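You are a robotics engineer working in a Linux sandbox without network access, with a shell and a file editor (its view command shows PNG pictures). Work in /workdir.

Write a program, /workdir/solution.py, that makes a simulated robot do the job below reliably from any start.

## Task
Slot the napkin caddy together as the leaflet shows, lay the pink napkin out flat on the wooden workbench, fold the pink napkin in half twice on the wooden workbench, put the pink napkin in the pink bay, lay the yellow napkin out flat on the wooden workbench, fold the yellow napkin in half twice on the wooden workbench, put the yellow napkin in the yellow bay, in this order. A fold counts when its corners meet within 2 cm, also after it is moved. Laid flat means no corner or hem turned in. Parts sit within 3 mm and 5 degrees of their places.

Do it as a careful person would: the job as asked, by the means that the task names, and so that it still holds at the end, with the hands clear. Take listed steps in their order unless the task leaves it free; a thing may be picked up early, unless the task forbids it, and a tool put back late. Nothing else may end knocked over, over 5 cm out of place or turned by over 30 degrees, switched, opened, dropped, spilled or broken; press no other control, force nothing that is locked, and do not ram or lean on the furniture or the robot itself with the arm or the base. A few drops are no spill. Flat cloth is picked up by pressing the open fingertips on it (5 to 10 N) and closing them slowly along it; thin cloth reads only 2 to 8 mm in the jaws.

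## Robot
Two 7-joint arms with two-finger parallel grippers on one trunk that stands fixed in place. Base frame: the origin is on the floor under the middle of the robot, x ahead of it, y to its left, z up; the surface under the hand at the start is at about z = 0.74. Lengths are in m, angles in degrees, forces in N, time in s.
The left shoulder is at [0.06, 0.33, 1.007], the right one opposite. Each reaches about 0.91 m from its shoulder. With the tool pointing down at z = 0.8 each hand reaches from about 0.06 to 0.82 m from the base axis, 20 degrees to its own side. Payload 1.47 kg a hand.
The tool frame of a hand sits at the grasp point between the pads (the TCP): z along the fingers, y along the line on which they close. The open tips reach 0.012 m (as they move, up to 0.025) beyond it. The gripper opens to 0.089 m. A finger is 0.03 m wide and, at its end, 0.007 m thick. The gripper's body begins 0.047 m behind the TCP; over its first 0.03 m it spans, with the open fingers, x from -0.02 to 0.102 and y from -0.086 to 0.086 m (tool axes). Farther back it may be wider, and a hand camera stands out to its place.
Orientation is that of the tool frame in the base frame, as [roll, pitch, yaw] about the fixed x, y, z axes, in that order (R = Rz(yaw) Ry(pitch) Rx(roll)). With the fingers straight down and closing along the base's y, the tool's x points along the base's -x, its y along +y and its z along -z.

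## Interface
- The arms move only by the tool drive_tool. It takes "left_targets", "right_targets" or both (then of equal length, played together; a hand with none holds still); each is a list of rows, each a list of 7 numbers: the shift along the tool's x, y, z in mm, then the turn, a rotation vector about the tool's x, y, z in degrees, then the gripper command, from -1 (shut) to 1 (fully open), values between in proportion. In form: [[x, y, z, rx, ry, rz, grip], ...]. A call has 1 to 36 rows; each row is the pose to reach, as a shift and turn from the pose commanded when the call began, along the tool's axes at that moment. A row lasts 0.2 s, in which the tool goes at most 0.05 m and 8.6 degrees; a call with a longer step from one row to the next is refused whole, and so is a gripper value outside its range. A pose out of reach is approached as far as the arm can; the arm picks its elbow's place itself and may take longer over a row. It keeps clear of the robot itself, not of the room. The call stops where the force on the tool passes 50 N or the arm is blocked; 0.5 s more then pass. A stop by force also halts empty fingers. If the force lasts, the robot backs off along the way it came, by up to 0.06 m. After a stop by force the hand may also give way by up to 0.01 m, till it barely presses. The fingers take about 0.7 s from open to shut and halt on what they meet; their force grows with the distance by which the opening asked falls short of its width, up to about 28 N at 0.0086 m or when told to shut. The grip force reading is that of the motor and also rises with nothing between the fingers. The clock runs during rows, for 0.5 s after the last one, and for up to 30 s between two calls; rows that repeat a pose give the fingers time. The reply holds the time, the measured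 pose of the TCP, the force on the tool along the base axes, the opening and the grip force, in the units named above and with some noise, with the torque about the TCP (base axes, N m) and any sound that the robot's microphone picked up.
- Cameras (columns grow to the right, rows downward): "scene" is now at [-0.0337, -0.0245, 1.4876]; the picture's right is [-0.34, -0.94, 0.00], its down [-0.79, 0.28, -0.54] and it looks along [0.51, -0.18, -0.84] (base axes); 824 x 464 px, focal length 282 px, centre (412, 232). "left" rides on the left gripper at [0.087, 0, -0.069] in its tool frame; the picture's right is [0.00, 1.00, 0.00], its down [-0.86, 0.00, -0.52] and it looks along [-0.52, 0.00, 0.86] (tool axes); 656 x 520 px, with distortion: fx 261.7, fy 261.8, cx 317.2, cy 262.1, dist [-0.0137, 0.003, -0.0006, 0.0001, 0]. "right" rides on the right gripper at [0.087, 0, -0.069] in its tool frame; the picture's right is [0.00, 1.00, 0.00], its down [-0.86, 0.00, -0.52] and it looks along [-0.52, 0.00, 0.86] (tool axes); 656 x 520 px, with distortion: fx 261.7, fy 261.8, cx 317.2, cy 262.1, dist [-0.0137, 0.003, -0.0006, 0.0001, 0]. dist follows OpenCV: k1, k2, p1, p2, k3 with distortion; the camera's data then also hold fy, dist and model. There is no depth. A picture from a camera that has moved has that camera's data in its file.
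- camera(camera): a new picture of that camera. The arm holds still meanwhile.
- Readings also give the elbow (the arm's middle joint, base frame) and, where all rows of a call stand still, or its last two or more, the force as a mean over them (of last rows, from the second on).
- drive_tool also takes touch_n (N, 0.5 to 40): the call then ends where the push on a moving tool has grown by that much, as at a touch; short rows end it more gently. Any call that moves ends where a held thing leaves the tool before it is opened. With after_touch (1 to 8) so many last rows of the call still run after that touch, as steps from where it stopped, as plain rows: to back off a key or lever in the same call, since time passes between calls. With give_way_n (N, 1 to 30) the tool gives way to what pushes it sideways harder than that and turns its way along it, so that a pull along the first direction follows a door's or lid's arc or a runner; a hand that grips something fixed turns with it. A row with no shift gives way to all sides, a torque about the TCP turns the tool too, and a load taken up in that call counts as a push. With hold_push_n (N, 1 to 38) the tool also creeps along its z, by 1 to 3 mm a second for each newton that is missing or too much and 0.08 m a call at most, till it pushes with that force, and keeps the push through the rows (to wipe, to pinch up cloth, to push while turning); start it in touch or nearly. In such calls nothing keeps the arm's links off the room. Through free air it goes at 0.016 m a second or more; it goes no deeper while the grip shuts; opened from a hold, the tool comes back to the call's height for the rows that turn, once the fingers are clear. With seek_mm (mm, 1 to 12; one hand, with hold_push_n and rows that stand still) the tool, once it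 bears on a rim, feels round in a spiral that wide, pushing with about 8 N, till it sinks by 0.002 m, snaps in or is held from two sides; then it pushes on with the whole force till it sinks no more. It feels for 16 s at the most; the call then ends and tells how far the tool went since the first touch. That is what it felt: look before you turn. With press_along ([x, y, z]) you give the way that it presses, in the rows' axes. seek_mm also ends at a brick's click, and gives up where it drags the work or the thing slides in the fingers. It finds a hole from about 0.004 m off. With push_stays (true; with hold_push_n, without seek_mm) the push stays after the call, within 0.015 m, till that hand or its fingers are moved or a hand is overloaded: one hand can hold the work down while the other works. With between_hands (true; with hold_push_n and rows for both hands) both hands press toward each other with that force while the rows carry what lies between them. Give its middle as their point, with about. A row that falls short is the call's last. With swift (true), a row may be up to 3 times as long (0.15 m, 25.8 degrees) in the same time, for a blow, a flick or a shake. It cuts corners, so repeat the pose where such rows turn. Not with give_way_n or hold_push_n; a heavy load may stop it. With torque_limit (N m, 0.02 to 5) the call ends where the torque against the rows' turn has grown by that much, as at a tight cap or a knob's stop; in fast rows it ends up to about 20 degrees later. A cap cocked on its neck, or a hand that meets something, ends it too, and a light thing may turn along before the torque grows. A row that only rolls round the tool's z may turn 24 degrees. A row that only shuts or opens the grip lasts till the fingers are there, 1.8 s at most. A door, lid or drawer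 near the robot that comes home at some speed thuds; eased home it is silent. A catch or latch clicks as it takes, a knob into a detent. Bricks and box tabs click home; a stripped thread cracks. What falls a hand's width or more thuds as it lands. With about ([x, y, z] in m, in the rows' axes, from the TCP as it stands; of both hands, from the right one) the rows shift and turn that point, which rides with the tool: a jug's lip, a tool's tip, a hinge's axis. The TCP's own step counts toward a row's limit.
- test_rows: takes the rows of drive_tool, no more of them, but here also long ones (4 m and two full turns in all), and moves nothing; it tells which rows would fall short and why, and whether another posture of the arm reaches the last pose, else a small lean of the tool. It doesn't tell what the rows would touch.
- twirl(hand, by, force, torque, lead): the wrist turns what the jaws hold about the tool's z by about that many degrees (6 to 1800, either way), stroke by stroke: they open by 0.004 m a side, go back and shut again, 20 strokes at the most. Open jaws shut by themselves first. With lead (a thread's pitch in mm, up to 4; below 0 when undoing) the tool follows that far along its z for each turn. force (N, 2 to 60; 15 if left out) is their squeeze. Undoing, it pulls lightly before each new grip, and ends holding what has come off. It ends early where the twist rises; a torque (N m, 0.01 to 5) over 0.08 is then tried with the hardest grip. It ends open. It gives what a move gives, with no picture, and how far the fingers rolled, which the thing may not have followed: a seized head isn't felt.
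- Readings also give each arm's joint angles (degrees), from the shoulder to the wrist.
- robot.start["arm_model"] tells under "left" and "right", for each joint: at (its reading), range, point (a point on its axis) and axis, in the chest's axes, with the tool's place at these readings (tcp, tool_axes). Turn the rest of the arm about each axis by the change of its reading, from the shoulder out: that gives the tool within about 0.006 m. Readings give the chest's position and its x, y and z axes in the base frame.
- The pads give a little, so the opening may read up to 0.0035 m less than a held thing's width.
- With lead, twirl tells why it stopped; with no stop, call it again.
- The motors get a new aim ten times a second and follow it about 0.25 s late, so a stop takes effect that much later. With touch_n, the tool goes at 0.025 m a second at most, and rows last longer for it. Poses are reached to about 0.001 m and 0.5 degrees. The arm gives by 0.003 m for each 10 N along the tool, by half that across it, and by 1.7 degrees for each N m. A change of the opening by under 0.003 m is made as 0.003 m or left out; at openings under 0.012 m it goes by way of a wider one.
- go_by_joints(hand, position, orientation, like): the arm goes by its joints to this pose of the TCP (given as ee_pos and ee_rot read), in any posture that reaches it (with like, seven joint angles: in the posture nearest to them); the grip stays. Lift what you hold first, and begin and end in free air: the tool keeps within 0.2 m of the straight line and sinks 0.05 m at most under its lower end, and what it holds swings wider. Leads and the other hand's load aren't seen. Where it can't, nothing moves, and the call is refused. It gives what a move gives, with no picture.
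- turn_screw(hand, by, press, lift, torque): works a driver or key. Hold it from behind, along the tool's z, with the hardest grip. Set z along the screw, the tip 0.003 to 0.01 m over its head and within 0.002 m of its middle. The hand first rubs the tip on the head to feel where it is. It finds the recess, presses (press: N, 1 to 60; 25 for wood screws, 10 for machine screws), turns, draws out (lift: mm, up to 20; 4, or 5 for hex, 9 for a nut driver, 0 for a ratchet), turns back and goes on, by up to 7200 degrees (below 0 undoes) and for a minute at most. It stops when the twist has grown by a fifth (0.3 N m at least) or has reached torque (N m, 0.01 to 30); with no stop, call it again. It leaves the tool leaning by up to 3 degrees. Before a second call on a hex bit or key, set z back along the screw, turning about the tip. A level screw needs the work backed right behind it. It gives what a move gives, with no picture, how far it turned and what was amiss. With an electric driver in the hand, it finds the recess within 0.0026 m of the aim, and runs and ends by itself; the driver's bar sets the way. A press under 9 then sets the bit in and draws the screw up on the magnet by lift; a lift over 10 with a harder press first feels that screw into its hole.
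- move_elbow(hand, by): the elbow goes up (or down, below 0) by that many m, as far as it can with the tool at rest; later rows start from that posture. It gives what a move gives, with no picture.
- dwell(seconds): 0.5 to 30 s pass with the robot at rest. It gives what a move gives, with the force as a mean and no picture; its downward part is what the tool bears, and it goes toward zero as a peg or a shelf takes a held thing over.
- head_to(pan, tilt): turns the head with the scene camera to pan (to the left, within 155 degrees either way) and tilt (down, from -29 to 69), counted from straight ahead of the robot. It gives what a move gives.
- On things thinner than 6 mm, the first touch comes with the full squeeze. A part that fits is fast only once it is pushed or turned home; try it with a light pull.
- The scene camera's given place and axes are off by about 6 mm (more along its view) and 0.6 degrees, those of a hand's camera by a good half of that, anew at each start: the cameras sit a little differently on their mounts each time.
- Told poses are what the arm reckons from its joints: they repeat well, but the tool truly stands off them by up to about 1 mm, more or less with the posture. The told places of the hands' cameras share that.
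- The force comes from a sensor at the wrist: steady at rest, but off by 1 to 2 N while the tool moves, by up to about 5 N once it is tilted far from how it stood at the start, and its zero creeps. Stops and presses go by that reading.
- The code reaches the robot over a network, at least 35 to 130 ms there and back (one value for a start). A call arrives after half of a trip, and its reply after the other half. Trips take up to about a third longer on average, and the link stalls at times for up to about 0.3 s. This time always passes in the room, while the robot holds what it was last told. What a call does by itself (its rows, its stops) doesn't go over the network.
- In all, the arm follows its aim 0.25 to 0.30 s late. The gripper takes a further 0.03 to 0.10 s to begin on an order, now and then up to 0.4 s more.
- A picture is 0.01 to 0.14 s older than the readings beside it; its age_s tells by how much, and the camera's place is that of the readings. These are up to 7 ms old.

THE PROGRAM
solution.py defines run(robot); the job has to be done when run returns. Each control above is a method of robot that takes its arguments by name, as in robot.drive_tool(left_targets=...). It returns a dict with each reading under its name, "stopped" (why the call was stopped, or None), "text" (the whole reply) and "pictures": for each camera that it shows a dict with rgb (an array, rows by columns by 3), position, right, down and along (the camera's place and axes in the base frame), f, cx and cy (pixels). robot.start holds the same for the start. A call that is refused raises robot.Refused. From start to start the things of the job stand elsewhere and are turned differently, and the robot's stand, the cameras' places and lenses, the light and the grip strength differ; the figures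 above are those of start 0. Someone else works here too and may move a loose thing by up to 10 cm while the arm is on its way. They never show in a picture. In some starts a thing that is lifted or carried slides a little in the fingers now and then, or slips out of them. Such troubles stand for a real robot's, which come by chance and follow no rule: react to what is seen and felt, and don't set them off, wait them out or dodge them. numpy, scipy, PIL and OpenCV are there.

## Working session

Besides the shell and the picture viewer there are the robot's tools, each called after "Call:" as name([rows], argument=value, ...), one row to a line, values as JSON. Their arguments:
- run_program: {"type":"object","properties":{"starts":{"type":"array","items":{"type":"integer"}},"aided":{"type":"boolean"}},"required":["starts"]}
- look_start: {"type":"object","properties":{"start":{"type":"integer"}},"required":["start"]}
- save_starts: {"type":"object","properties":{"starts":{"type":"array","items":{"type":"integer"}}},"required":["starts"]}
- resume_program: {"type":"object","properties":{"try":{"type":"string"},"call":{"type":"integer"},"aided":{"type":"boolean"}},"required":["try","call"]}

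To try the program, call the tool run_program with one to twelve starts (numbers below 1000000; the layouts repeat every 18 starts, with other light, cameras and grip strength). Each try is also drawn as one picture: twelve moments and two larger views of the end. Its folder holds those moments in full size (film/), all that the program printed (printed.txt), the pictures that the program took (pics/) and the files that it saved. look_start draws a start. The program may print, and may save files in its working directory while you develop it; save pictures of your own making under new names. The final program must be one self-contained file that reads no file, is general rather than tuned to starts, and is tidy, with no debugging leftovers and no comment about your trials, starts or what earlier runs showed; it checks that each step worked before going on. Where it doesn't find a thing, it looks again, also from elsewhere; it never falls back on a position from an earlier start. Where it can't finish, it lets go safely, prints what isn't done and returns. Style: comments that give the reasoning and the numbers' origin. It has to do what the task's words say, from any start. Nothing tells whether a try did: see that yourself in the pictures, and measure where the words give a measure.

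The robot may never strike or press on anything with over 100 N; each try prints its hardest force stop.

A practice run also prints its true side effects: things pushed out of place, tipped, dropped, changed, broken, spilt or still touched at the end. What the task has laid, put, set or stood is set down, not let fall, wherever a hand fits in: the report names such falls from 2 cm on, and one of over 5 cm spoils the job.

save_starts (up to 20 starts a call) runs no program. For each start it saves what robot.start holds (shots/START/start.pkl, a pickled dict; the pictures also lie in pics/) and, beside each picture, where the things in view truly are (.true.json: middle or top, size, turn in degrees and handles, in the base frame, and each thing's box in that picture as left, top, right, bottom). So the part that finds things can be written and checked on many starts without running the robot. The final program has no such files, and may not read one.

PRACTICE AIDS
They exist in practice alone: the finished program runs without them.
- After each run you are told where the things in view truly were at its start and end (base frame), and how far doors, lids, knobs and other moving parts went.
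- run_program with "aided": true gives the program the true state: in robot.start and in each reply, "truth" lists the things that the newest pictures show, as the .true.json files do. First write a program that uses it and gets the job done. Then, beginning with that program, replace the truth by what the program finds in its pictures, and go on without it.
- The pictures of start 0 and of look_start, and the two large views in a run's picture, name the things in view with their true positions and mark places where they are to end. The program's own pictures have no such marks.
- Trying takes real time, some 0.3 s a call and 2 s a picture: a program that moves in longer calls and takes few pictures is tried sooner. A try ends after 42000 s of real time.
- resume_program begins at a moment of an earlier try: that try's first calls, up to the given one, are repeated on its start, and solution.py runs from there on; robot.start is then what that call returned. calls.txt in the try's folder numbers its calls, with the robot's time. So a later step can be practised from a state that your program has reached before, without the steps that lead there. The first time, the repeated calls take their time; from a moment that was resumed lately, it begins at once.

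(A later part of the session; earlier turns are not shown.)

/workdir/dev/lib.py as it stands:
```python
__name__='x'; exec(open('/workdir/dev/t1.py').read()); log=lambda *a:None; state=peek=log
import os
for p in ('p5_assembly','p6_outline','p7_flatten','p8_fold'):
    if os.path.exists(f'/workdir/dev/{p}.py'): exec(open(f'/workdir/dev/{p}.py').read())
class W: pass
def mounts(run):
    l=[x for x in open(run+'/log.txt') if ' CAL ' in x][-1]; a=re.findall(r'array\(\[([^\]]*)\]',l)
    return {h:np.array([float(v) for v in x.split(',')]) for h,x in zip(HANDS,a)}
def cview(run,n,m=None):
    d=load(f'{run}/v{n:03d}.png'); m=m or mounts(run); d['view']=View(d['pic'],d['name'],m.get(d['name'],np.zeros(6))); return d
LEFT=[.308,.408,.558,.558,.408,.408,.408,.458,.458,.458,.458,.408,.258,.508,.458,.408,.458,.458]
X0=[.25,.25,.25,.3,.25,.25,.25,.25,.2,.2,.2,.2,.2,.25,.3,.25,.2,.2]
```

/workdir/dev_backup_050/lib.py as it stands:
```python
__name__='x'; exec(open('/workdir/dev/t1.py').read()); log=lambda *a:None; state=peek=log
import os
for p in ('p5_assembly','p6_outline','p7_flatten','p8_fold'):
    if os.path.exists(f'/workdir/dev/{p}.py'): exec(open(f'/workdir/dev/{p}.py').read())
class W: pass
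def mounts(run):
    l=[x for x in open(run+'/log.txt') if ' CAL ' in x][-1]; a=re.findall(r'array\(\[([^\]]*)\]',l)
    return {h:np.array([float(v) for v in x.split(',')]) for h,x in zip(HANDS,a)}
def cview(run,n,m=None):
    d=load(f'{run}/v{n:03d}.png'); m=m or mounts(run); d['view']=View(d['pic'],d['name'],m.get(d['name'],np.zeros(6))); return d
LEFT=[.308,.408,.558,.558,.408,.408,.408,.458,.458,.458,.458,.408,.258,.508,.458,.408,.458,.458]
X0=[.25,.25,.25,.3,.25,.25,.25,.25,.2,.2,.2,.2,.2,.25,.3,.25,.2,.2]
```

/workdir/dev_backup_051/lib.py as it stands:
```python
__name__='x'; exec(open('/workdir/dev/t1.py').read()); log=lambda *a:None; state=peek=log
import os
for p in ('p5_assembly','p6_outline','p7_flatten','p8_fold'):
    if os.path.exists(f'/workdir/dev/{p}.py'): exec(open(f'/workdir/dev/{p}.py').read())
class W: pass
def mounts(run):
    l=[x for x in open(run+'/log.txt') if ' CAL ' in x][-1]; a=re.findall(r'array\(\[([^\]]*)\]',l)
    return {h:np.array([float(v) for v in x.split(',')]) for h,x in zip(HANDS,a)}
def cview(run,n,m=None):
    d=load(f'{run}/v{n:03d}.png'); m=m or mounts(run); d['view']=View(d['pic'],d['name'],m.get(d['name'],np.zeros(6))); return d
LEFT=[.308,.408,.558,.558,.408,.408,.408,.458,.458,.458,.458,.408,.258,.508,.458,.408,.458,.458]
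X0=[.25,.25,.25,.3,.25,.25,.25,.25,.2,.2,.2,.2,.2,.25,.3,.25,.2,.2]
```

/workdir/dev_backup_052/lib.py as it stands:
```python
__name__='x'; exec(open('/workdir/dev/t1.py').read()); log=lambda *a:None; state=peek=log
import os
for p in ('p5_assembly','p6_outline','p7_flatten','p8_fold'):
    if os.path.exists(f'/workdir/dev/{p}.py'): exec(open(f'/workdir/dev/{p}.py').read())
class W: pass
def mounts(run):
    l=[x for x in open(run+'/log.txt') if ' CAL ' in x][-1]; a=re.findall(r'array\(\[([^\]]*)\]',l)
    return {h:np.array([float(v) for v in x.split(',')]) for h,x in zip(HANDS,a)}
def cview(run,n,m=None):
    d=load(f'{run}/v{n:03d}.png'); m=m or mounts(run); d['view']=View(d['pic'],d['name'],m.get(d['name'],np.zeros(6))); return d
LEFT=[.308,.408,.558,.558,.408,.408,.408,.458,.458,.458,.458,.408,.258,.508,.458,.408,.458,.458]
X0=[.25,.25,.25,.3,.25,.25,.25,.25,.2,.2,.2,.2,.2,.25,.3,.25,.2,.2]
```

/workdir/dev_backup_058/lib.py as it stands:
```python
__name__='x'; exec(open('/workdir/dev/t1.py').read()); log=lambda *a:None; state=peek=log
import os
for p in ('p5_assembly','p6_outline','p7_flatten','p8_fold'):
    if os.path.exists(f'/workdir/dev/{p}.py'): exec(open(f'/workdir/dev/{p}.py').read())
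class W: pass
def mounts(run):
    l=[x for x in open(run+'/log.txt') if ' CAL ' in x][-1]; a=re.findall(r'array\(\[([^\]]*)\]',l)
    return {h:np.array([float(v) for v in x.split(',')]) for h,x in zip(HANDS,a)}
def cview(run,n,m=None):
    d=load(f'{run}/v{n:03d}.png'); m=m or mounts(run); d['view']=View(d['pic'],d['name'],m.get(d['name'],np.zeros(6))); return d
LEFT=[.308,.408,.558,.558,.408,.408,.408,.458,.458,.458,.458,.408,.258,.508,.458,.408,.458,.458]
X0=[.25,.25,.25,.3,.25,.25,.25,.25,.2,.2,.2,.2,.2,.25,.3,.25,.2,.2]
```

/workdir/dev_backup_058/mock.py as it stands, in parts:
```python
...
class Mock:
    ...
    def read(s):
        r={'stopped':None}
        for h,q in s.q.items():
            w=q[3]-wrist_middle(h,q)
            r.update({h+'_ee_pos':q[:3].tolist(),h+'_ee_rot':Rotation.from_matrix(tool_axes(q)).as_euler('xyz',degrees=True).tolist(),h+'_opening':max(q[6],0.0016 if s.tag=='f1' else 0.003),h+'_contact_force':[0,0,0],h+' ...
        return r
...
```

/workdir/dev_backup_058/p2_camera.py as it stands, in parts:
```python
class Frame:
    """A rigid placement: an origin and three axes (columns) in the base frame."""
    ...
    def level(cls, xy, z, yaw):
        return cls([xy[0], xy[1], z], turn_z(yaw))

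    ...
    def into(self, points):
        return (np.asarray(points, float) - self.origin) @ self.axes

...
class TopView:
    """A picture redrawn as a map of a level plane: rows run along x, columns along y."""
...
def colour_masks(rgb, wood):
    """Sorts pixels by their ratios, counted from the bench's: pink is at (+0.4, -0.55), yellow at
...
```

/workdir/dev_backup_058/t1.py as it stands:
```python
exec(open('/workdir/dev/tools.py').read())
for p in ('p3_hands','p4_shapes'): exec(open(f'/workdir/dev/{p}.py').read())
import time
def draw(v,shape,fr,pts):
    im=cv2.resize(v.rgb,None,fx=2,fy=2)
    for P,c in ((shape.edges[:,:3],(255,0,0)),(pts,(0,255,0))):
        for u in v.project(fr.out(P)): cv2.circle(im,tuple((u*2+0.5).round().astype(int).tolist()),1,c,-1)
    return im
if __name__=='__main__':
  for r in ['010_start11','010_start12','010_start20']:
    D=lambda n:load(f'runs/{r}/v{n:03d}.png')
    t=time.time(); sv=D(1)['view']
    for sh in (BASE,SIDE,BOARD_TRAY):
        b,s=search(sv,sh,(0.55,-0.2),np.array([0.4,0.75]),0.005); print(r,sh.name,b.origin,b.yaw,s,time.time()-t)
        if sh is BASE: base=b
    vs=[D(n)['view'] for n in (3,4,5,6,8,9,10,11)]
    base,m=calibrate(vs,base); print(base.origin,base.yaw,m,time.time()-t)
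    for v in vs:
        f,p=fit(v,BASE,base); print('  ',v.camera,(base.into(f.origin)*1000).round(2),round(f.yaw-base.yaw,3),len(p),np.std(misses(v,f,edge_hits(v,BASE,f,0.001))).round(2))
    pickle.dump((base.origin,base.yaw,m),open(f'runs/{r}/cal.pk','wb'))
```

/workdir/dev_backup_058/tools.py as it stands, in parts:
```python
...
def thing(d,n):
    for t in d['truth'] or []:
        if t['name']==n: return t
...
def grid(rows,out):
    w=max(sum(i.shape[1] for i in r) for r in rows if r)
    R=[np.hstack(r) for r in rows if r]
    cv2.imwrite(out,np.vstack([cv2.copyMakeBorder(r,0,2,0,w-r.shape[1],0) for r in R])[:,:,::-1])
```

```bash
cd /workdir; cat > dev/k3.py <<'E'
exec(open('/workdir/dev/lib.py').read())
ims=[]
for s,n in ((2,44),(6,33),(3,33)):
    r='/workdir/runs/059_start%d'%s; d=cview(r,n); t=thing(d,'caddy divider'); c=np.array(t['centre'])
    top=TopView(d['view'],c,0.11,c[2]+0.004,0.0004); m=colour_masks(top.rgb,top.wood)['teal']
    F=Frame.level(c,0,t['yaw']); loc=F.into(np.dstack([top.grid,np.zeros(m.shape)]))
    col=np.abs(loc[...,0])<0.0003; o=np.argsort(loc[...,1][col]); y=loc[...,1][col][o]; mm=m[col][o]
    e=y[1:][mm[1:]!=mm[:-1]]; print(s,t,(e*1000).round(1))
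    mid=(e[1]+e[2])/2
    row=np.abs(loc[...,1]-mid)<0.0003; o=np.argsort(loc[...,0][row]); x=loc[...,0][row][o]; mm=m[row][o]; print((x[1:][mm[1:]!=mm[:-1]]*1000).round(1))
    ims.append(top.rgb)
grid([ims],'/workdir/dev/v.png')
E
python3 dev/k3.py
```

```text
2 {'name': 'caddy divider', 'centre': [0.414, -0.048, 0.784], 'size': [0.175, 0.008, 0.1], 'yaw': -92.0, 'tilt': 90, 'foot_top_z': [0.78, 0.788]} [-49.2 -33.2 -13.2  49.6]
[-85.2 -85.2 -84.8 -34.4  37.6  87.3]
6 {'name': 'caddy divider', 'centre': [0.395, -0.203, 0.784], 'size': [0.175, 0.008, 0.1], 'yaw': -87.0, 'tilt': 90, 'foot_top_z': [0.78, 0.788]} [-50.9 -35.7 -14.8  46.9]
[-85.4 -35.   37.5  86. ]
3 {'name': 'caddy divider', 'centre': [0.687, 0.108, 0.774], 'size': [0.175, 0.008, 0.1], 'yaw': -92.0, 'tilt': 90, 'foot_top_z': [0.77, 0.778]} [-49.6 -32.4 -13.2  42.8]
[-84.5 -32.4  36.8  89.7]
```

View /workdir/dev/v.png

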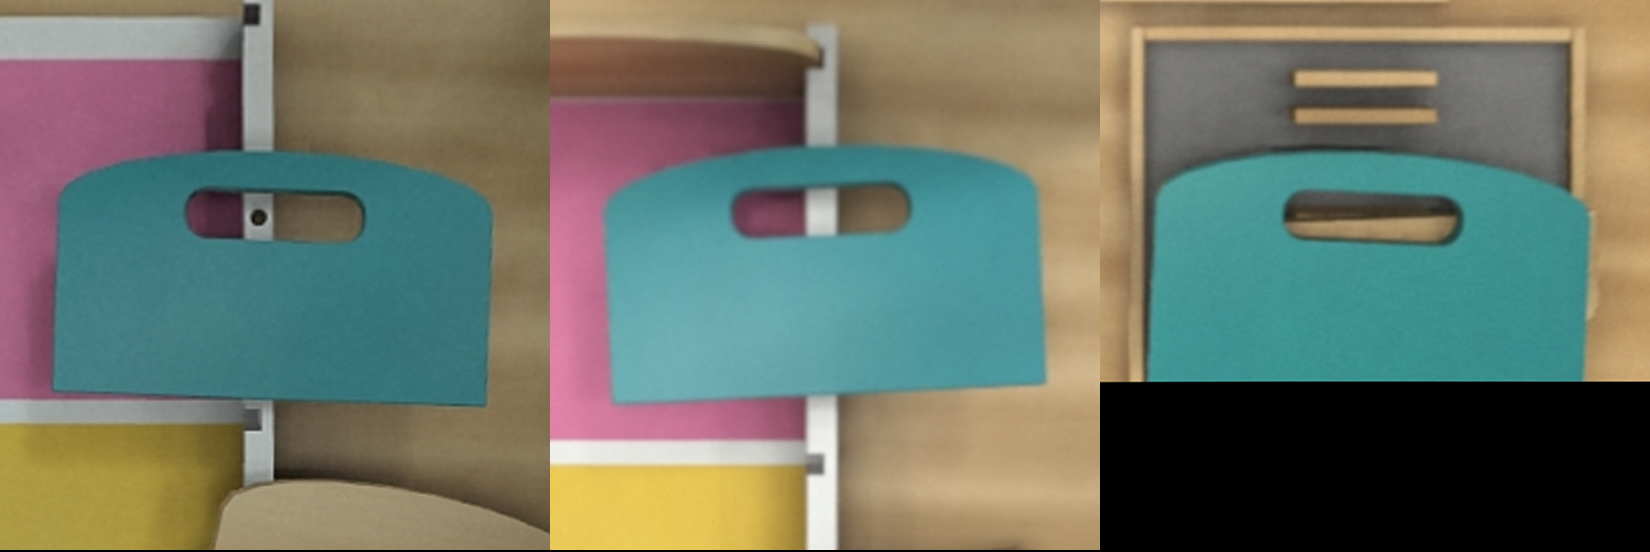

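```bash
cd /workdir; wc -l dev/p*.py dev/dbg.py; cat dev/bf.sh; cat dev/p1_core.py dev/p2_camera.py
```

```text
   175 dev/p1_core.py
   128 dev/p2_camera.py
    86 dev/p3_hands.py
   174 dev/p4_shapes.py
   360 dev/p5_assembly.py
   188 dev/p6_outline.py
   286 dev/p7_cloth.py
   495 dev/p7_flatten.py
   270 dev/p8_fold.py
    38 dev/p9_run.py
    60 dev/dbg.py
  2260 total
#!/bin/sh
# bf.sh exp.py : dev build of everything
cd /workdir; dev/build.sh p1_core.py p2_camera.py p3_hands.py p4_shapes.py p5_assembly.py p6_outline.py p7_flatten.py p8_fold.py p9_run.py dbg.py "$@"
import itertools

import cv2
import numpy as np
from scipy import ndimage
from scipy.optimize import least_squares
from scipy.spatial import cKDTree
from scipy.spatial.transform import Rotation

HANDS = ("left", "right")
SHOULDER = {"left": np.array([0.06, 0.33]), "right": np.array([0.06, -0.33])}
FULL_GAP = 0.089                            # the gripper's widest opening
TIP_REACH = 0.025                           # beyond the TCP, at all openings up to 0.04
CAMERA_IN_TOOL = np.array([0.087, 0.0, -0.069])
FINGERS_DOWN = np.diag([-1.0, 1.0, -1.0])   # tool axes at yaw 0: the camera is on the robot's side
KEEP = np.nan                               # in a pose: leave this number as it is


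class Failed(Exception):
    """A step that could not be done; the message says which."""


def unit(v):
    return np.asarray(v, float) / max(np.linalg.norm(v), 1e-12)


def heading(v):
    return np.degrees(np.arctan2(v[1], v[0]))


def direction(degrees):
    return np.array([np.cos(np.radians(degrees)), np.sin(np.radians(degrees))])


def wrap(degrees, period=360.0):
    return (degrees + period / 2) % period - period / 2


def turn_z(degrees):
    return Rotation.from_euler("z", degrees, degrees=True).as_matrix()


def pose(xy=(KEEP, KEEP), z=KEEP, yaw=KEEP, pitch=KEEP, roll=KEEP, gap=KEEP):
    """A hand's pose as 7 numbers. Yaw is not wrapped, so that it also tells the wrist's winding;
    pitch leans the fingers to the camera's side, roll along the closing line; gap 0 is shut."""
    return np.array([xy[0], xy[1], z, yaw, pitch, roll, gap], float)


def tool_axes(q):
    return Rotation.from_euler("ZYX", [q[3], q[4], -q[5]], degrees=True).as_matrix() @ FINGERS_DOWN


def wrist_middle(hand, xy):
    """The yaw at which the last joint is in the middle of its range: camera away from the shoulder."""
    return heading(np.asarray(xy[:2]) - SHOULDER[hand]) + (180.0 if hand == "left" else -180.0)


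class Arms:
    """Moves the hands through poses in the base frame and keeps the newest readings."""

    def __init__(self, robot):
        self.robot = robot
        self.reading = robot.start if "left_ee_pos" in robot.start else robot.dwell(seconds=0.5)
        self.gap = {h: self.opening(h) * (self.opening(h) > 0.012) for h in HANDS}
        self.aim = {h: self.at(h) for h in HANDS}

    def opening(self, hand):
        return self.reading[hand + "_opening"]

    def force(self, hand):
        return np.array(self.reading.get(hand + "_mean force", self.reading[hand + "_contact_force"]))

    def push(self, hands, newtons):
        """What hands that are in free air now will read when they press down so hard: the zero creeps by up to 3 N."""
        return newtons + float(np.clip(np.mean([self.force(h)[2] for h in hands]), 1 - newtons, 4))

    def torque(self, hand):
        return np.array(self.reading[hand + "_ft_torque"])

    def axes(self, hand):
        return Rotation.from_euler("xyz", self.reading[hand + "_ee_rot"], degrees=True).as_matrix()

    def at(self, hand):
        """The measured pose, with the yaw unwrapped by the last joint's angle."""
        place = np.array(self.reading[hand + "_ee_pos"])
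        yaw, pitch, roll = Rotation.from_matrix(self.axes(hand) @ FINGERS_DOWN).as_euler("ZYX", degrees=True)
        wrist = self.reading[hand + "_joint angles"][6]
        near = wrist_middle(hand, place) + (wrist if hand == "left" else -wrist)
        return pose(place, place[2], near + wrap(yaw - near), pitch, -roll, self.gap[hand])

    def arrived(self, hand, planned=None):
        """Keeps track of the commanded pose, from which rows count. The tool lands up to 0.5 mm and
        0.25 degrees beside it, anew each time, so the readings only correct it by a third."""
        self.aim[hand] = self.at(hand)
        if planned is not None:
            off = self.aim[hand] - planned
            if np.abs(off[:3]).max() < 0.0015 and np.abs(off[3:6]).max() < 0.7:
                self.aim[hand] = planned + off / 3

    def rows(self, hand, poses):
        origin, axes = self.aim[hand][:3], tool_axes(self.aim[hand])
        return [[*(axes.T @ (q[:3] - origin) * 1000),
                 *Rotation.from_matrix(axes.T @ tool_axes(q)).as_rotvec(degrees=True),
                 float(np.clip(2 * q[6] / FULL_GAP - 1, -1, 1))] for q in poses]

    def sample(self, paths, step, turn):
        """Cuts the hands' paths into rows that are played together. The gap changes at the
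        start of a leg, since in-between openings under 12 mm make the fingers open again."""
        last = {h: self.aim[h] for h in paths}
        samples = {h: [] for h in paths}
        for leg in zip(*paths.values()):
            goal = {h: np.where(np.isnan(q), last[h], q) for h, q in zip(paths, leg)}
            change = [goal[h] - last[h] for h in paths]
            count = max(max(np.linalg.norm(d[:3]) / step, np.linalg.norm(d[3:6]) / turn) for d in change)
            count = max(1, int(np.ceil(count - 1e-6)))
            for h in paths:
                part = np.linspace(last[h], goal[h], count + 1)[1:]
                part[:, 6] = goal[h][6]
                samples[h].extend(part)
            last = goal
        return samples

    def move(self, paths, step=0.04, turn=7.0, again=True, **options):
        """Plays {hand: [poses]}; step and turn are per row of 0.2 s. Returns why it stopped, or None."""
        rest = paths
        while all(rest.values()):
            # A call has 36 rows. The rest is cut anew, since a hand may have fallen short.
            samples = self.sample(rest, step, turn)
            part, rest = {h: samples[h][:36] for h in paths}, {h: samples[h][36:] for h in paths}
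            self.reading = self.robot.drive_tool(**{h + "_targets": self.rows(h, part[h]) for h in paths}, **options)
            for h in paths:
                self.gap[h] = part[h][-1][6]
                self.arrived(h, None if self.reading["stopped"] else part[h][-1])
            if self.reading["stopped"]:
                return self.reading["stopped"]
        # After a press the commanded pose lies some mm inside the work, so the next move falls short once.
        ends = {h: [samples[h][-1]] for h in paths}
        if again and not options and any(np.linalg.norm(self.aim[h][:3] - ends[h][0][:3]) > 0.003 for h in paths):
            return self.move(ends, again=False)
        return None

    def go(self, hand, *poses, **options):
        return self.move({hand: poses}, **options)

    def shift(self, hand, by, **options):
        goal = self.aim[hand].copy()
        goal[:3] += by
        return self.go(hand, goal, **options)

    def still(self, gaps, **options):
        """Rows that stand still and only set the gaps: {hand: [gap, ...]}."""
        rows = {h + "_targets": [[0] * 6 + [float(np.clip(2 * g / FULL_GAP - 1, -1, 1))] for g in gaps[h]] for h in gaps}
        self.reading = self.robot.drive_tool(**rows, **options)
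        for h in gaps:
            self.gap[h] = self.aim[h][6] = gaps[h][-1]
            self.arrived(h, None if options else self.aim[h])
        return self.reading["stopped"]

    def swing(self, hand, goal):
        """To a pose by the joints, elbow straight up. Rows alone let the elbow wander, and near the
        shoulder that can leave the first joint at its end."""
        mirror = 1 if hand == "right" else -1
        like = [mirror * heading(goal[:2] - SHOULDER[hand]), 20, 0, 100, 0, 70, mirror * (wrist_middle(hand, goal) - goal[3])]
        turn = Rotation.from_matrix(tool_axes(goal)).as_euler("xyz", degrees=True)
        try:
            self.reading = self.robot.go_by_joints(hand=hand, position=goal[:3].tolist(), orientation=turn.tolist(), like=like)
            self.arrived(hand, np.append(goal[:6], self.gap[hand]))
        except self.robot.Refused:
            self.go(hand, goal)

    def rest(self, seconds=0.5):
        self.reading = self.robot.dwell(seconds=seconds)

    def picture(self, camera):
        return self.robot.camera(camera=camera)["pictures"][camera]


class Frame:
    """A rigid placement: an origin and three axes (columns) in the base frame."""

    def __init__(self, origin, axes):
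        self.origin, self.axes = np.array(origin, float), axes

    @classmethod
    def level(cls, xy, z, yaw):
        return cls([xy[0], xy[1], z], turn_z(yaw))

    @property
    def xy(self):
        return self.origin[:2]

    @property
    def yaw(self):
        return heading(self.axes[:, 0])

    def out(self, local):
        return self.origin + np.asarray(local, float) @ self.axes.T

    def into(self, points):
        return (np.asarray(points, float) - self.origin) @ self.axes

    def nudged(self, six):
        """Shifted (mm) and turned (degrees) along and about its own axes."""
        return Frame(self.out(np.asarray(six[:3]) / 1000), self.axes @ Rotation.from_rotvec(six[3:], degrees=True).as_matrix())

    def carried(self, before, after):
        """Where this frame gets to if it rides on something that goes from before to after."""
        return Frame(after.out(before.into(self.origin)), after.axes @ before.axes.T @ self.axes)


class View:
    """One picture with its camera: maps between base-frame points and pixels."""

    def __init__(self, picture, camera="scene", mount=np.zeros(6)):
        self.rgb, self.camera = picture["rgb"], camera
        axes = np.column_stack([picture["right"], picture["down"], picture["along"]])
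        self.told = Frame(picture["position"], Rotation.from_matrix(axes).as_matrix())
        self.frame = self.told.nudged(mount)
        self.lens = np.array([[picture["f"], 0, picture["cx"]], [0, picture.get("fy", picture["f"]), picture["cy"]], [0, 0, 1]])
        self.dist = np.array(picture.get("dist", np.zeros(5)), float)
        self.smooth = cv2.GaussianBlur(self.rgb.astype(np.float32), (0, 0), 0.7)
        self.wood = wood_hue(self.rgb)

    def project(self, points):
        local = self.frame.into(points)
        depth = np.maximum(local[..., 2], 1e-4)
        x, y = np.clip(local[..., 0] / depth, -2, 2), np.clip(local[..., 1] / depth, -2, 2)
        k1, k2, p1, p2, k3 = self.dist
        r2 = x * x + y * y
        radial = 1 + r2 * (k1 + r2 * (k2 + r2 * k3))
        u = x * radial + 2 * p1 * x * y + p2 * (r2 + 2 * x * x)
        v = y * radial + p1 * (r2 + 2 * y * y) + 2 * p2 * x * y
        return np.stack([u * self.lens[0, 0] + self.lens[0, 2], v * self.lens[1, 1] + self.lens[1, 2]], -1)

    def sees(self, pixels):
        """True where a pixel is in the picture and clear of the hand's own wide-open fingers."""
        u, v = pixels[..., 0], pixels[..., 1]
        inside = (u > 1) & (v > 1) & (u < self.rgb.shape[1] - 2) & (v < self.rgb.shape[0] - 2)
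        if self.camera == "scene":
            return inside
        # The open fingers rise from row 440 to row 295, 85 to 190 px either side of the middle.
        side = np.abs(u - self.lens[0, 2])
        return inside & (v < 440) & ((v < 290) | (side < 75) | (side > 150 + 1.1 * (v - 290)))

    def rays(self, pixels):
        flat = cv2.undistortPoints(np.asarray(pixels, float).reshape(-1, 1, 2), self.lens, self.dist).reshape(-1, 2)
        return np.column_stack([flat, np.ones(len(flat))]) @ self.frame.axes.T

    def on_plane(self, pixels, z):
        rays = self.rays(pixels)
        return self.frame.origin + rays * ((z - self.frame.origin[2]) / rays[:, 2])[:, None]


class TopView:
    """A picture redrawn as a map of a level plane: rows run along x, columns along y."""

    def __init__(self, view, centre, half, z, cell=0.001):
        self.view, self.cell, self.z = view, cell, z
        self.corner = np.asarray(centre[:2]) - half
        count = (2 * np.broadcast_to(half, 2) / cell).astype(int)
        grid = self.place(np.moveaxis(np.indices(count), 0, -1))
        pixels = view.project(np.dstack([grid, np.full(count, z)])).astype(np.float32)
        self.rgb = cv2.remap(view.rgb, pixels[..., 0], pixels[..., 1], cv2.INTER_CUBIC)
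        self.seen = view.sees(pixels)
        self.wood = view.wood
        self.grid = grid

    def place(self, cells):
        return self.corner + np.asarray(cells) * self.cell

    def sample(self, image, places):
        cells = (np.asarray(places) - self.corner) / self.cell
        return ndimage.map_coordinates(image.astype(np.float32), np.moveaxis(cells, -1, 0), order=1)


def hues(rgb, blur=0.8):
    """Log ratios red/green and green/blue: shade leaves them alone, a colour cast only shifts them."""
    logs = np.log(cv2.GaussianBlur(rgb.astype(np.float32), (0, 0), blur) + 4.0)
    return logs[..., 0] - logs[..., 1], logs[..., 1] - logs[..., 2]


def wood_hue(rgb):
    """The bench's two ratios and its brightness in this picture; it is the commonest tan thing in view."""
    red, green = hues(rgb)
    tan = (red > 0.05) & (red < 0.4) & (green > 0.18) & (green < 0.58) & (rgb.max(2) > 60)
    if tan.sum() < 500:
        return 0.2, 0.37, 130.0
    return np.median(red[tan]), np.median(green[tan]), np.median(rgb[..., 1][tan])


def colour_masks(rgb, wood):
    """Sorts pixels by their ratios, counted from the bench's: pink is at (+0.4, -0.55), yellow at
    (0, +0.5), teal at (-1, -0.3), white and grey at (-0.18, -0.31). The cuts lie half way."""
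    red, green = hues(rgb)
    red, green, light = red - wood[0], green - wood[1], rgb[..., 1] / wood[2]
    lit = rgb.max(2) > 30
    plain = lit & (np.abs(red + 0.18) < 0.13) & (np.abs(green + 0.33) < 0.17)
    return {"pink": lit & (red - green > 0.45) & (red > 0.08),
            "yellow": lit & (red - green < -0.25) & (red > -0.2) & (green > 0.22),
            "teal": lit & (red < -0.55) & (green < 0),
            "wood": lit & (np.abs(red) < 0.13) & (np.abs(green) < 0.17),
            "white": plain & (light > 0.95),
            "grey": plain & (light <= 0.95)}
```

```bash
cd /workdir; cat dev/p3_hands.py dev/p4_shapes.py
```

```text
BENCH = 0.74
TRAVEL_Z = 0.93             # a board in the hand then clears the divider's top (0.848) by 15 mm
PARKING = {"left": pose((0.27, 0.47), 1.0, 110.0, 0, 0), "right": pose((0.27, -0.55), 1.0, -110.0, 0, 0)}


def other(hand):
    return HANDS[hand == "left"]


def reach_left(hand, q):
    """Metres of reach to spare. From the arm model: the wrist's centre is 0.247 behind the TCP and
    0.076 beside the tool's axis, and upper arm and forearm span 0.645."""
    along = tool_axes(q)[:, 2]
    wrist = q[:3] - 0.247 * along - [*SHOULDER[hand], 1.007]
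    return 0.645 - np.hypot(np.linalg.norm(wrist - (wrist @ along) * along) - 0.076, wrist @ along)


def room_left(hand, q):
    """Metres to spare toward the shoulder: the elbow folds no further than to 0.18 from it at the
    bench's level, and to 0.12 at 0.3 above."""
    wrist = q[:2] - 0.247 * tool_axes(q)[:2, 2]
    return np.linalg.norm(wrist - SHOULDER[hand]) - np.interp(q[2], (0.766, 1.05), (0.18, 0.12))


def reachable(hand, q, room=0.005):
    return reach_left(hand, q) > 0.008 and room_left(hand, q) > room and abs(q[3] - wrist_middle(hand, q)) < 168


def wound(hand, xy, yaw, period=360.0):
    """Of the yaws that differ by whole periods, the one that leaves the wrist most room."""
    middle = wrist_middle(hand, xy)
    return middle + wrap(yaw - middle, period)


def look_pose(hand, xy, height, yaw, pitch=13.0):
    """The camera above a place, or as near to that as the arm gets. Leaning by 13 degrees puts
    the place in the middle of that part of the picture which the fingers leave free."""
    q = pose(xy, BENCH + height, yaw, pitch, 0, FULL_GAP)
    q[:3] -= tool_axes(q) @ CAMERA_IN_TOOL
    while reach_left(hand, q) < 0.015:
        q[:2] += 0.01 * unit(SHOULDER[hand] - q[:2])
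    while room_left(hand, q) < 0.01:
        q[0] += 0.01
    return q


class Worker(Arms):
    """The arms with their cameras, and what has been learnt about the bench so far."""

    def __init__(self, robot):
        super().__init__(robot)
        self.mounts = {camera: np.zeros(6) for camera in (*HANDS, "scene")}
        self.parked = set()
        self.caddy = None
        self.last_seen = {}

    def tool(self, hand):
        return Frame(self.at(hand)[:3], self.axes(hand))

    def view(self, camera):
        return View(self.picture(camera), camera, self.mounts[camera])

    def travel(self, goals, height=TRAVEL_Z):
        """Empty hands go up, across and down to {hand: pose}."""
        self.parked -= set(goals)
        far = [h for h, q in goals.items() if np.linalg.norm(q[:2] - self.aim[h][:2]) > 0.1 or abs(q[3] - self.aim[h][3]) > 40]
        low = [h for h in goals if self.aim[h][2] < (height if h in far else min(height, goals[h][2])) - 0.01]
        if low:
            self.move({h: [pose(z=height)] for h in low})
        for h in far:
            self.swing(h, np.where(np.arange(7) == 2, max(height, goals[h][2]), goals[h]))
        return self.move({h: [pose(q, max(q[2], self.aim[h][2]), *q[3:]), q, q] for h, q in goals.items()})

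    def park(self, *hands):
        goals = {h: PARKING[h] for h in hands if h not in self.parked}
        if goals:
            self.travel(goals)
            self.parked |= set(goals)

    def look(self, hand, xy, height, yaw, pitch=13.0):
        """A picture from above a place, with the other hand out of the way."""
        self.park(other(hand))
        self.travel({hand: look_pose(hand, xy, height, yaw, pitch)})
        return self.view(hand)


# Sizes of the caddy's parts and trays, measured on close pictures. Each thing's frame lies in the
# middle of its underside, with x along its length; the base's x points from the pink bay to the yellow.
BASE_Z = BENCH + 0.008      # top of the base, on which the parts end up
TRAY_Z = BENCH + 0.006      # floors of the trays
BAY_X = 0.0835              # bay middles, dowels and holes lie this far from the middle
SIDE_Y = 0.087              # a side's middle plane, from the base's axis
DOWEL_HEIGHT = 0.022        # where a dowel's tip has its full width
END_X = 0.167               # the end grooves
BOARD_PITCH = 0.06          # spacing of the boards in their tray

# Weights of red, green and blue that make a thing brighter than what lies round it.
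CONTRAST = {"pink": (1, -1, 0), "yellow": (0.5, 0.5, -1), "white": (0, 0.5, 0.5), "grey": (-1, 0, 1),
            "teal": (-1, 1, 0), "wood on grey": (1, 0, -1), "wood on pink": (-1, 2, -1)}


def box(x, y, half_x, half_y):
    return np.array([x, y]) + np.array([[-1, -1], [1, -1], [1, 1], [-1, 1]]) * [half_x, half_y]


def edge(corners, height, contrast, spacing=0.004, closed=True):
    """Rows of (point, tangent, contrast weights) along a line that has the thing on its left."""
    ends = np.roll(corners, -1, 0) if closed else corners[1:]
    rows = []
    for a, b in zip(corners, ends):
        count = max(1, int(np.linalg.norm(b - a) / spacing))
        for t in (np.arange(count) + 1) / (count + 1):
            x, y = a + t * (b - a)
            rows.append([x, y, height(x) if callable(height) else height, *unit(b - a), 0, *CONTRAST[contrast]])
    return np.array(rows)


class Shape:
    """How a thing looks from above: coloured patches to search for, and edges to measure by."""

    def __init__(self, name, z, edges, patches=(), top=0.0, height=0.0, thickness=0.0):
        self.name, self.z, self.edges = name, z, np.vstack(edges)
        self.patches, self.top = patches, top
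        self.height, self.thickness = height, thickness


def side_shape():
    """A side with its grooves toward +y: 362 x 12 x 32 mm, grooves 9 x 7 mm, holes of 6.8 mm."""
    inner = [[x + dx, y] for x in (END_X, 0, -END_X) for dx, y in ((0.0045, 0.006), (0.0045, -0.001), (-0.0045, -0.001), (-0.0045, 0.006))]
    outline = np.array([[-0.181, -0.006], [0.181, -0.006], [0.181, 0.006], *inner, [-0.181, 0.006]])
    holes = [[x, 0] + 0.00345 * direction(np.arange(360, 0, -22.5)).T for x in (-BAY_X, BAY_X)]
    grooves = [edge(np.array(inner[k:k + 4]), 0.032, "white", 0.0015, closed=False) for k in (0, 4, 8)]
    patches = [(("white",), box(0, 0, 0.18, 0.005), 1.0), (("white",), box(0, 0.022, 0.17, 0.005), -0.3),
               (("white",), box(0, -0.022, 0.17, 0.005), -0.3),
               (("white",), box(0.195, 0, 0.01, 0.005), -0.2), (("white",), box(-0.195, 0, 0.01, 0.005), -0.2),
               (("pink", "yellow"), box(0, 0, 0.17, 0.02), -2.0)]
    return Shape("side", TRAY_Z, [edge(outline, 0.032, "white"), *grooves, *(edge(h, 0.032, "white") for h in holes)],
                 patches, top=0.032, height=0.032, thickness=0.012)


def board_shape(name, height, contrast, in_tray=False):
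    """A board of 175 x 8 mm whose top is an elliptic arch that drops by 24 mm to the ends.
    In the tray its ends are lost against the rim, so the floor's edges stand in for them."""
    def arch(x):
        return height - 0.024 * (1 - np.sqrt(max(1 - (x / 0.0875) ** 2, 0)))

    def both(start, stop, *style):
        return [edge(np.array([start, stop]) * s, *style, closed=False) for s in (1, -1)]
    faces = both([-0.082, -0.004], [0.082, -0.004], arch, contrast, 0.003)
    if in_tray:
        ends = both([0.094, -0.022], [0.094, 0.022], 0, "grey", 0.003)
    else:
        ends = both([0.0875, -0.003], [0.0875, 0.003], height - 0.024, contrast, 0.0006)
    patches = [(("teal",), box(0, 0, 0.08, 0.02), 1.0)]         # only the divider is ever searched for by itself
    return Shape(name, TRAY_Z, faces + ends, patches, 0.05, height, 0.008)


BASE = Shape("caddy", BASE_Z,
             [edge(box(-BAY_X, 0, 0.078, 0.081), 0, "pink"), edge(box(BAY_X, 0, 0.078, 0.081), 0, "yellow")],
             [(("pink",), box(-BAY_X, 0, 0.076, 0.079), 0.5), (("yellow",), box(BAY_X, 0, 0.076, 0.079), 0.5),
              (("pink", "yellow"), box(0, 0.095, 0.17, 0.01), -0.2), (("pink", "yellow"), box(0, -0.095, 0.17, 0.01), -0.2)])
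SIDE = side_shape()
DIVIDER = board_shape("divider", 0.1, "teal", in_tray=True)
END_BOARD = board_shape("end board", 0.06, "wood on grey", in_tray=True)
# The tray's x runs from the first end board to the divider; the boards stand across it.
BOARD_TRAY = Shape("board tray", TRAY_Z,
                   [edge(box(0, 0, 0.084, 0.094), 0, "grey")],
                   [(("grey", "teal"), box(0, 0, 0.082, 0.094), 0.8), (("teal",), box(0.072, 0, 0.012, 0.085), 0.4),
                    (("grey",), box(-0.095, 0, 0.01, 0.1), -0.3), (("grey", "teal"), box(-0.02, 0.107, 0.07, 0.01), -0.3),
                    (("grey", "teal"), box(-0.02, -0.107, 0.07, 0.01), -0.3)])


def search(view, shape, centre, half, cell=0.004):
    """Slides and turns a shape's patches over a top view. Returns the best level frame and its score."""
    top = TopView(view, centre, half, shape.z + shape.top, cell)
    masks = colour_masks(top.rgb, top.wood)
    layers = [(np.any([masks[c] for c in colours], 0) & top.seen).astype(np.float32) for colours, _, _ in shape.patches]
    size = int(0.22 / cell)

    def best_at(yaw):
        score = 0
        for layer, (_, corners, weight) in zip(layers, shape.patches):
            kernel = np.zeros((2 * size + 1, 2 * size + 1), np.uint8)
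            cells = corners @ turn_z(yaw)[:2, :2].T / cell + size
            cv2.fillPoly(kernel, [np.round(cells[:, ::-1] * 16).astype(np.int32)], 1, shift=4)
            score = score + weight * cv2.filter2D(layer, -1, kernel.astype(np.float32) / kernel.sum(), borderType=cv2.BORDER_CONSTANT)
        where = np.unravel_index(score.argmax(), score.shape)
        return score[where], yaw, top.place(where)

    rough = max(map(best_at, np.arange(-180, 180, 6.0)), key=lambda found: found[0])
    score, yaw, xy = max(map(best_at, rough[1] + np.arange(-4, 4.5, 1.0)), key=lambda found: found[0])
    return Frame.level(xy, shape.z, yaw), score


def edge_hits(view, shape, frame, reach):
    """Looks across each of a shape's edge points, within reach (m), for the sharpest fall in contrast.
    Returns the points that have one, the pixels where it is, and the edge's normals there."""
    points = frame.out(shape.edges[:, :3])
    pixels = view.project(points)
    along = view.project(points + 0.001 * shape.edges[:, 3:6] @ frame.axes.T) - pixels
    normals = along[:, ::-1] * [-1, 1] / (np.linalg.norm(along, axis=1, keepdims=True) + 1e-9)
    span = np.clip(reach * view.lens[0, 0] / np.linalg.norm(points - view.frame.origin, axis=1), 1.5, 29)
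    steps = np.arange(-30, 30.1, 0.2)
    probe = (pixels[:, None] + steps[:, None] * normals[:, None]).astype(np.float32)
    profile = np.einsum("nsc,nc->ns", cv2.remap(view.smooth, probe[..., 0], probe[..., 1], cv2.INTER_CUBIC), shape.edges[:, 6:])
    steps, fall = steps[5:-5], profile[:, :-10] - profile[:, 10:]
    fall[np.abs(steps) > span[:, None]] = 0
    offset = steps[fall.argmax(1)]
    inside = (pixels > 3).all(1) & (pixels < [view.rgb.shape[1] - 4, min(view.rgb.shape[0] - 4, 460)]).all(1)
    good = inside & (fall.max(1) > 7) & (np.abs(offset) < span - 0.3)     # 7 grey levels: well above the grain
    return shape.edges[good, :3], (pixels + offset[:, None] * normals)[good], normals[good]


def misses(view, frame, hits):
    points, pixels, normals = hits
    return ((view.project(frame.out(points)) - pixels) * normals).sum(1)


def fit(view, shape, frame, doubt=(20, 20, 0, 0, 0, 10), reaches=(0.008, 0.003, 0.0012)):
    """Settles a shape on its edges. doubt tells how far (mm, degrees) each of the frame's six freedoms
    may be off. Returns the frame and the edge points that lie within 0.8 px of the picture's."""
    doubt, change = np.array(doubt, float), np.zeros(6)
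    for reach in reaches:
        hits = edge_hits(view, shape, frame.nudged(change * doubt), reach)

        def residual(change):
            return np.concatenate([misses(view, frame.nudged(change * doubt), hits), 0.5 * change])
        change = least_squares(residual, change, loss="cauchy", f_scale=max(0.4, 250 * reach), max_nfev=40).x
    frame = frame.nudged(change * doubt)
    return frame, hits[0][np.abs(misses(view, frame, hits)) < 0.8]


def calibrate(pictures, base):
    """Finds how each hand's camera really sits on its mount, from several pictures of the base.
    The mounts are off by about 4 mm and 0.4 degrees, each told pose by 0.4 mm and 0.05 degrees.
    Returns the base, the mounts, and the most that any picture had to be shifted (mm)."""
    views, hits = [], []
    for view in pictures:
        own, _ = fit(view, BASE, base, (20, 20, 5, 1, 1, 10), (0.02, 0.008, 0.003))
        found = edge_hits(view, BASE, own, 0.0015)
        good = np.abs(misses(view, own, found)) < 0.8
        if good.sum() > 100:            # a third of the base's edge points
            views.append(view)
            hits.append([part[good] for part in found])
    if min(sum(view.camera == h for view in views) for h in HANDS) < 4:
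        return base, None, np.inf
    doubt = np.array([20, 20, 0.3, 0.03, 0.03, 10] + [4, 4, 5, 0.4, 0.4, 0.4] * 2 + [0.4, 0.4, 0.4, 0.05, 0.05, 0.05] * len(views))

    def residual(change):
        values = (change * doubt).reshape(-1, 6)
        frame = base.nudged(values[0])
        for view, own in zip(views, values[3:]):
            view.frame = view.told.nudged(values[1 + HANDS.index(view.camera)]).nudged(own)
        # Edges are found to 0.2 px, but neighbouring points err alike: each counts as 0.5 px.
        return np.concatenate([misses(view, frame, h) / 0.5 for view, h in zip(views, hits)] + [change])

    values = (least_squares(residual, np.zeros(len(doubt)), max_nfev=15).x * doubt).reshape(-1, 6)
    return base.nudged(values[0]), dict(zip(HANDS, values[1:3])), np.abs(values[3:, :3]).max()
```

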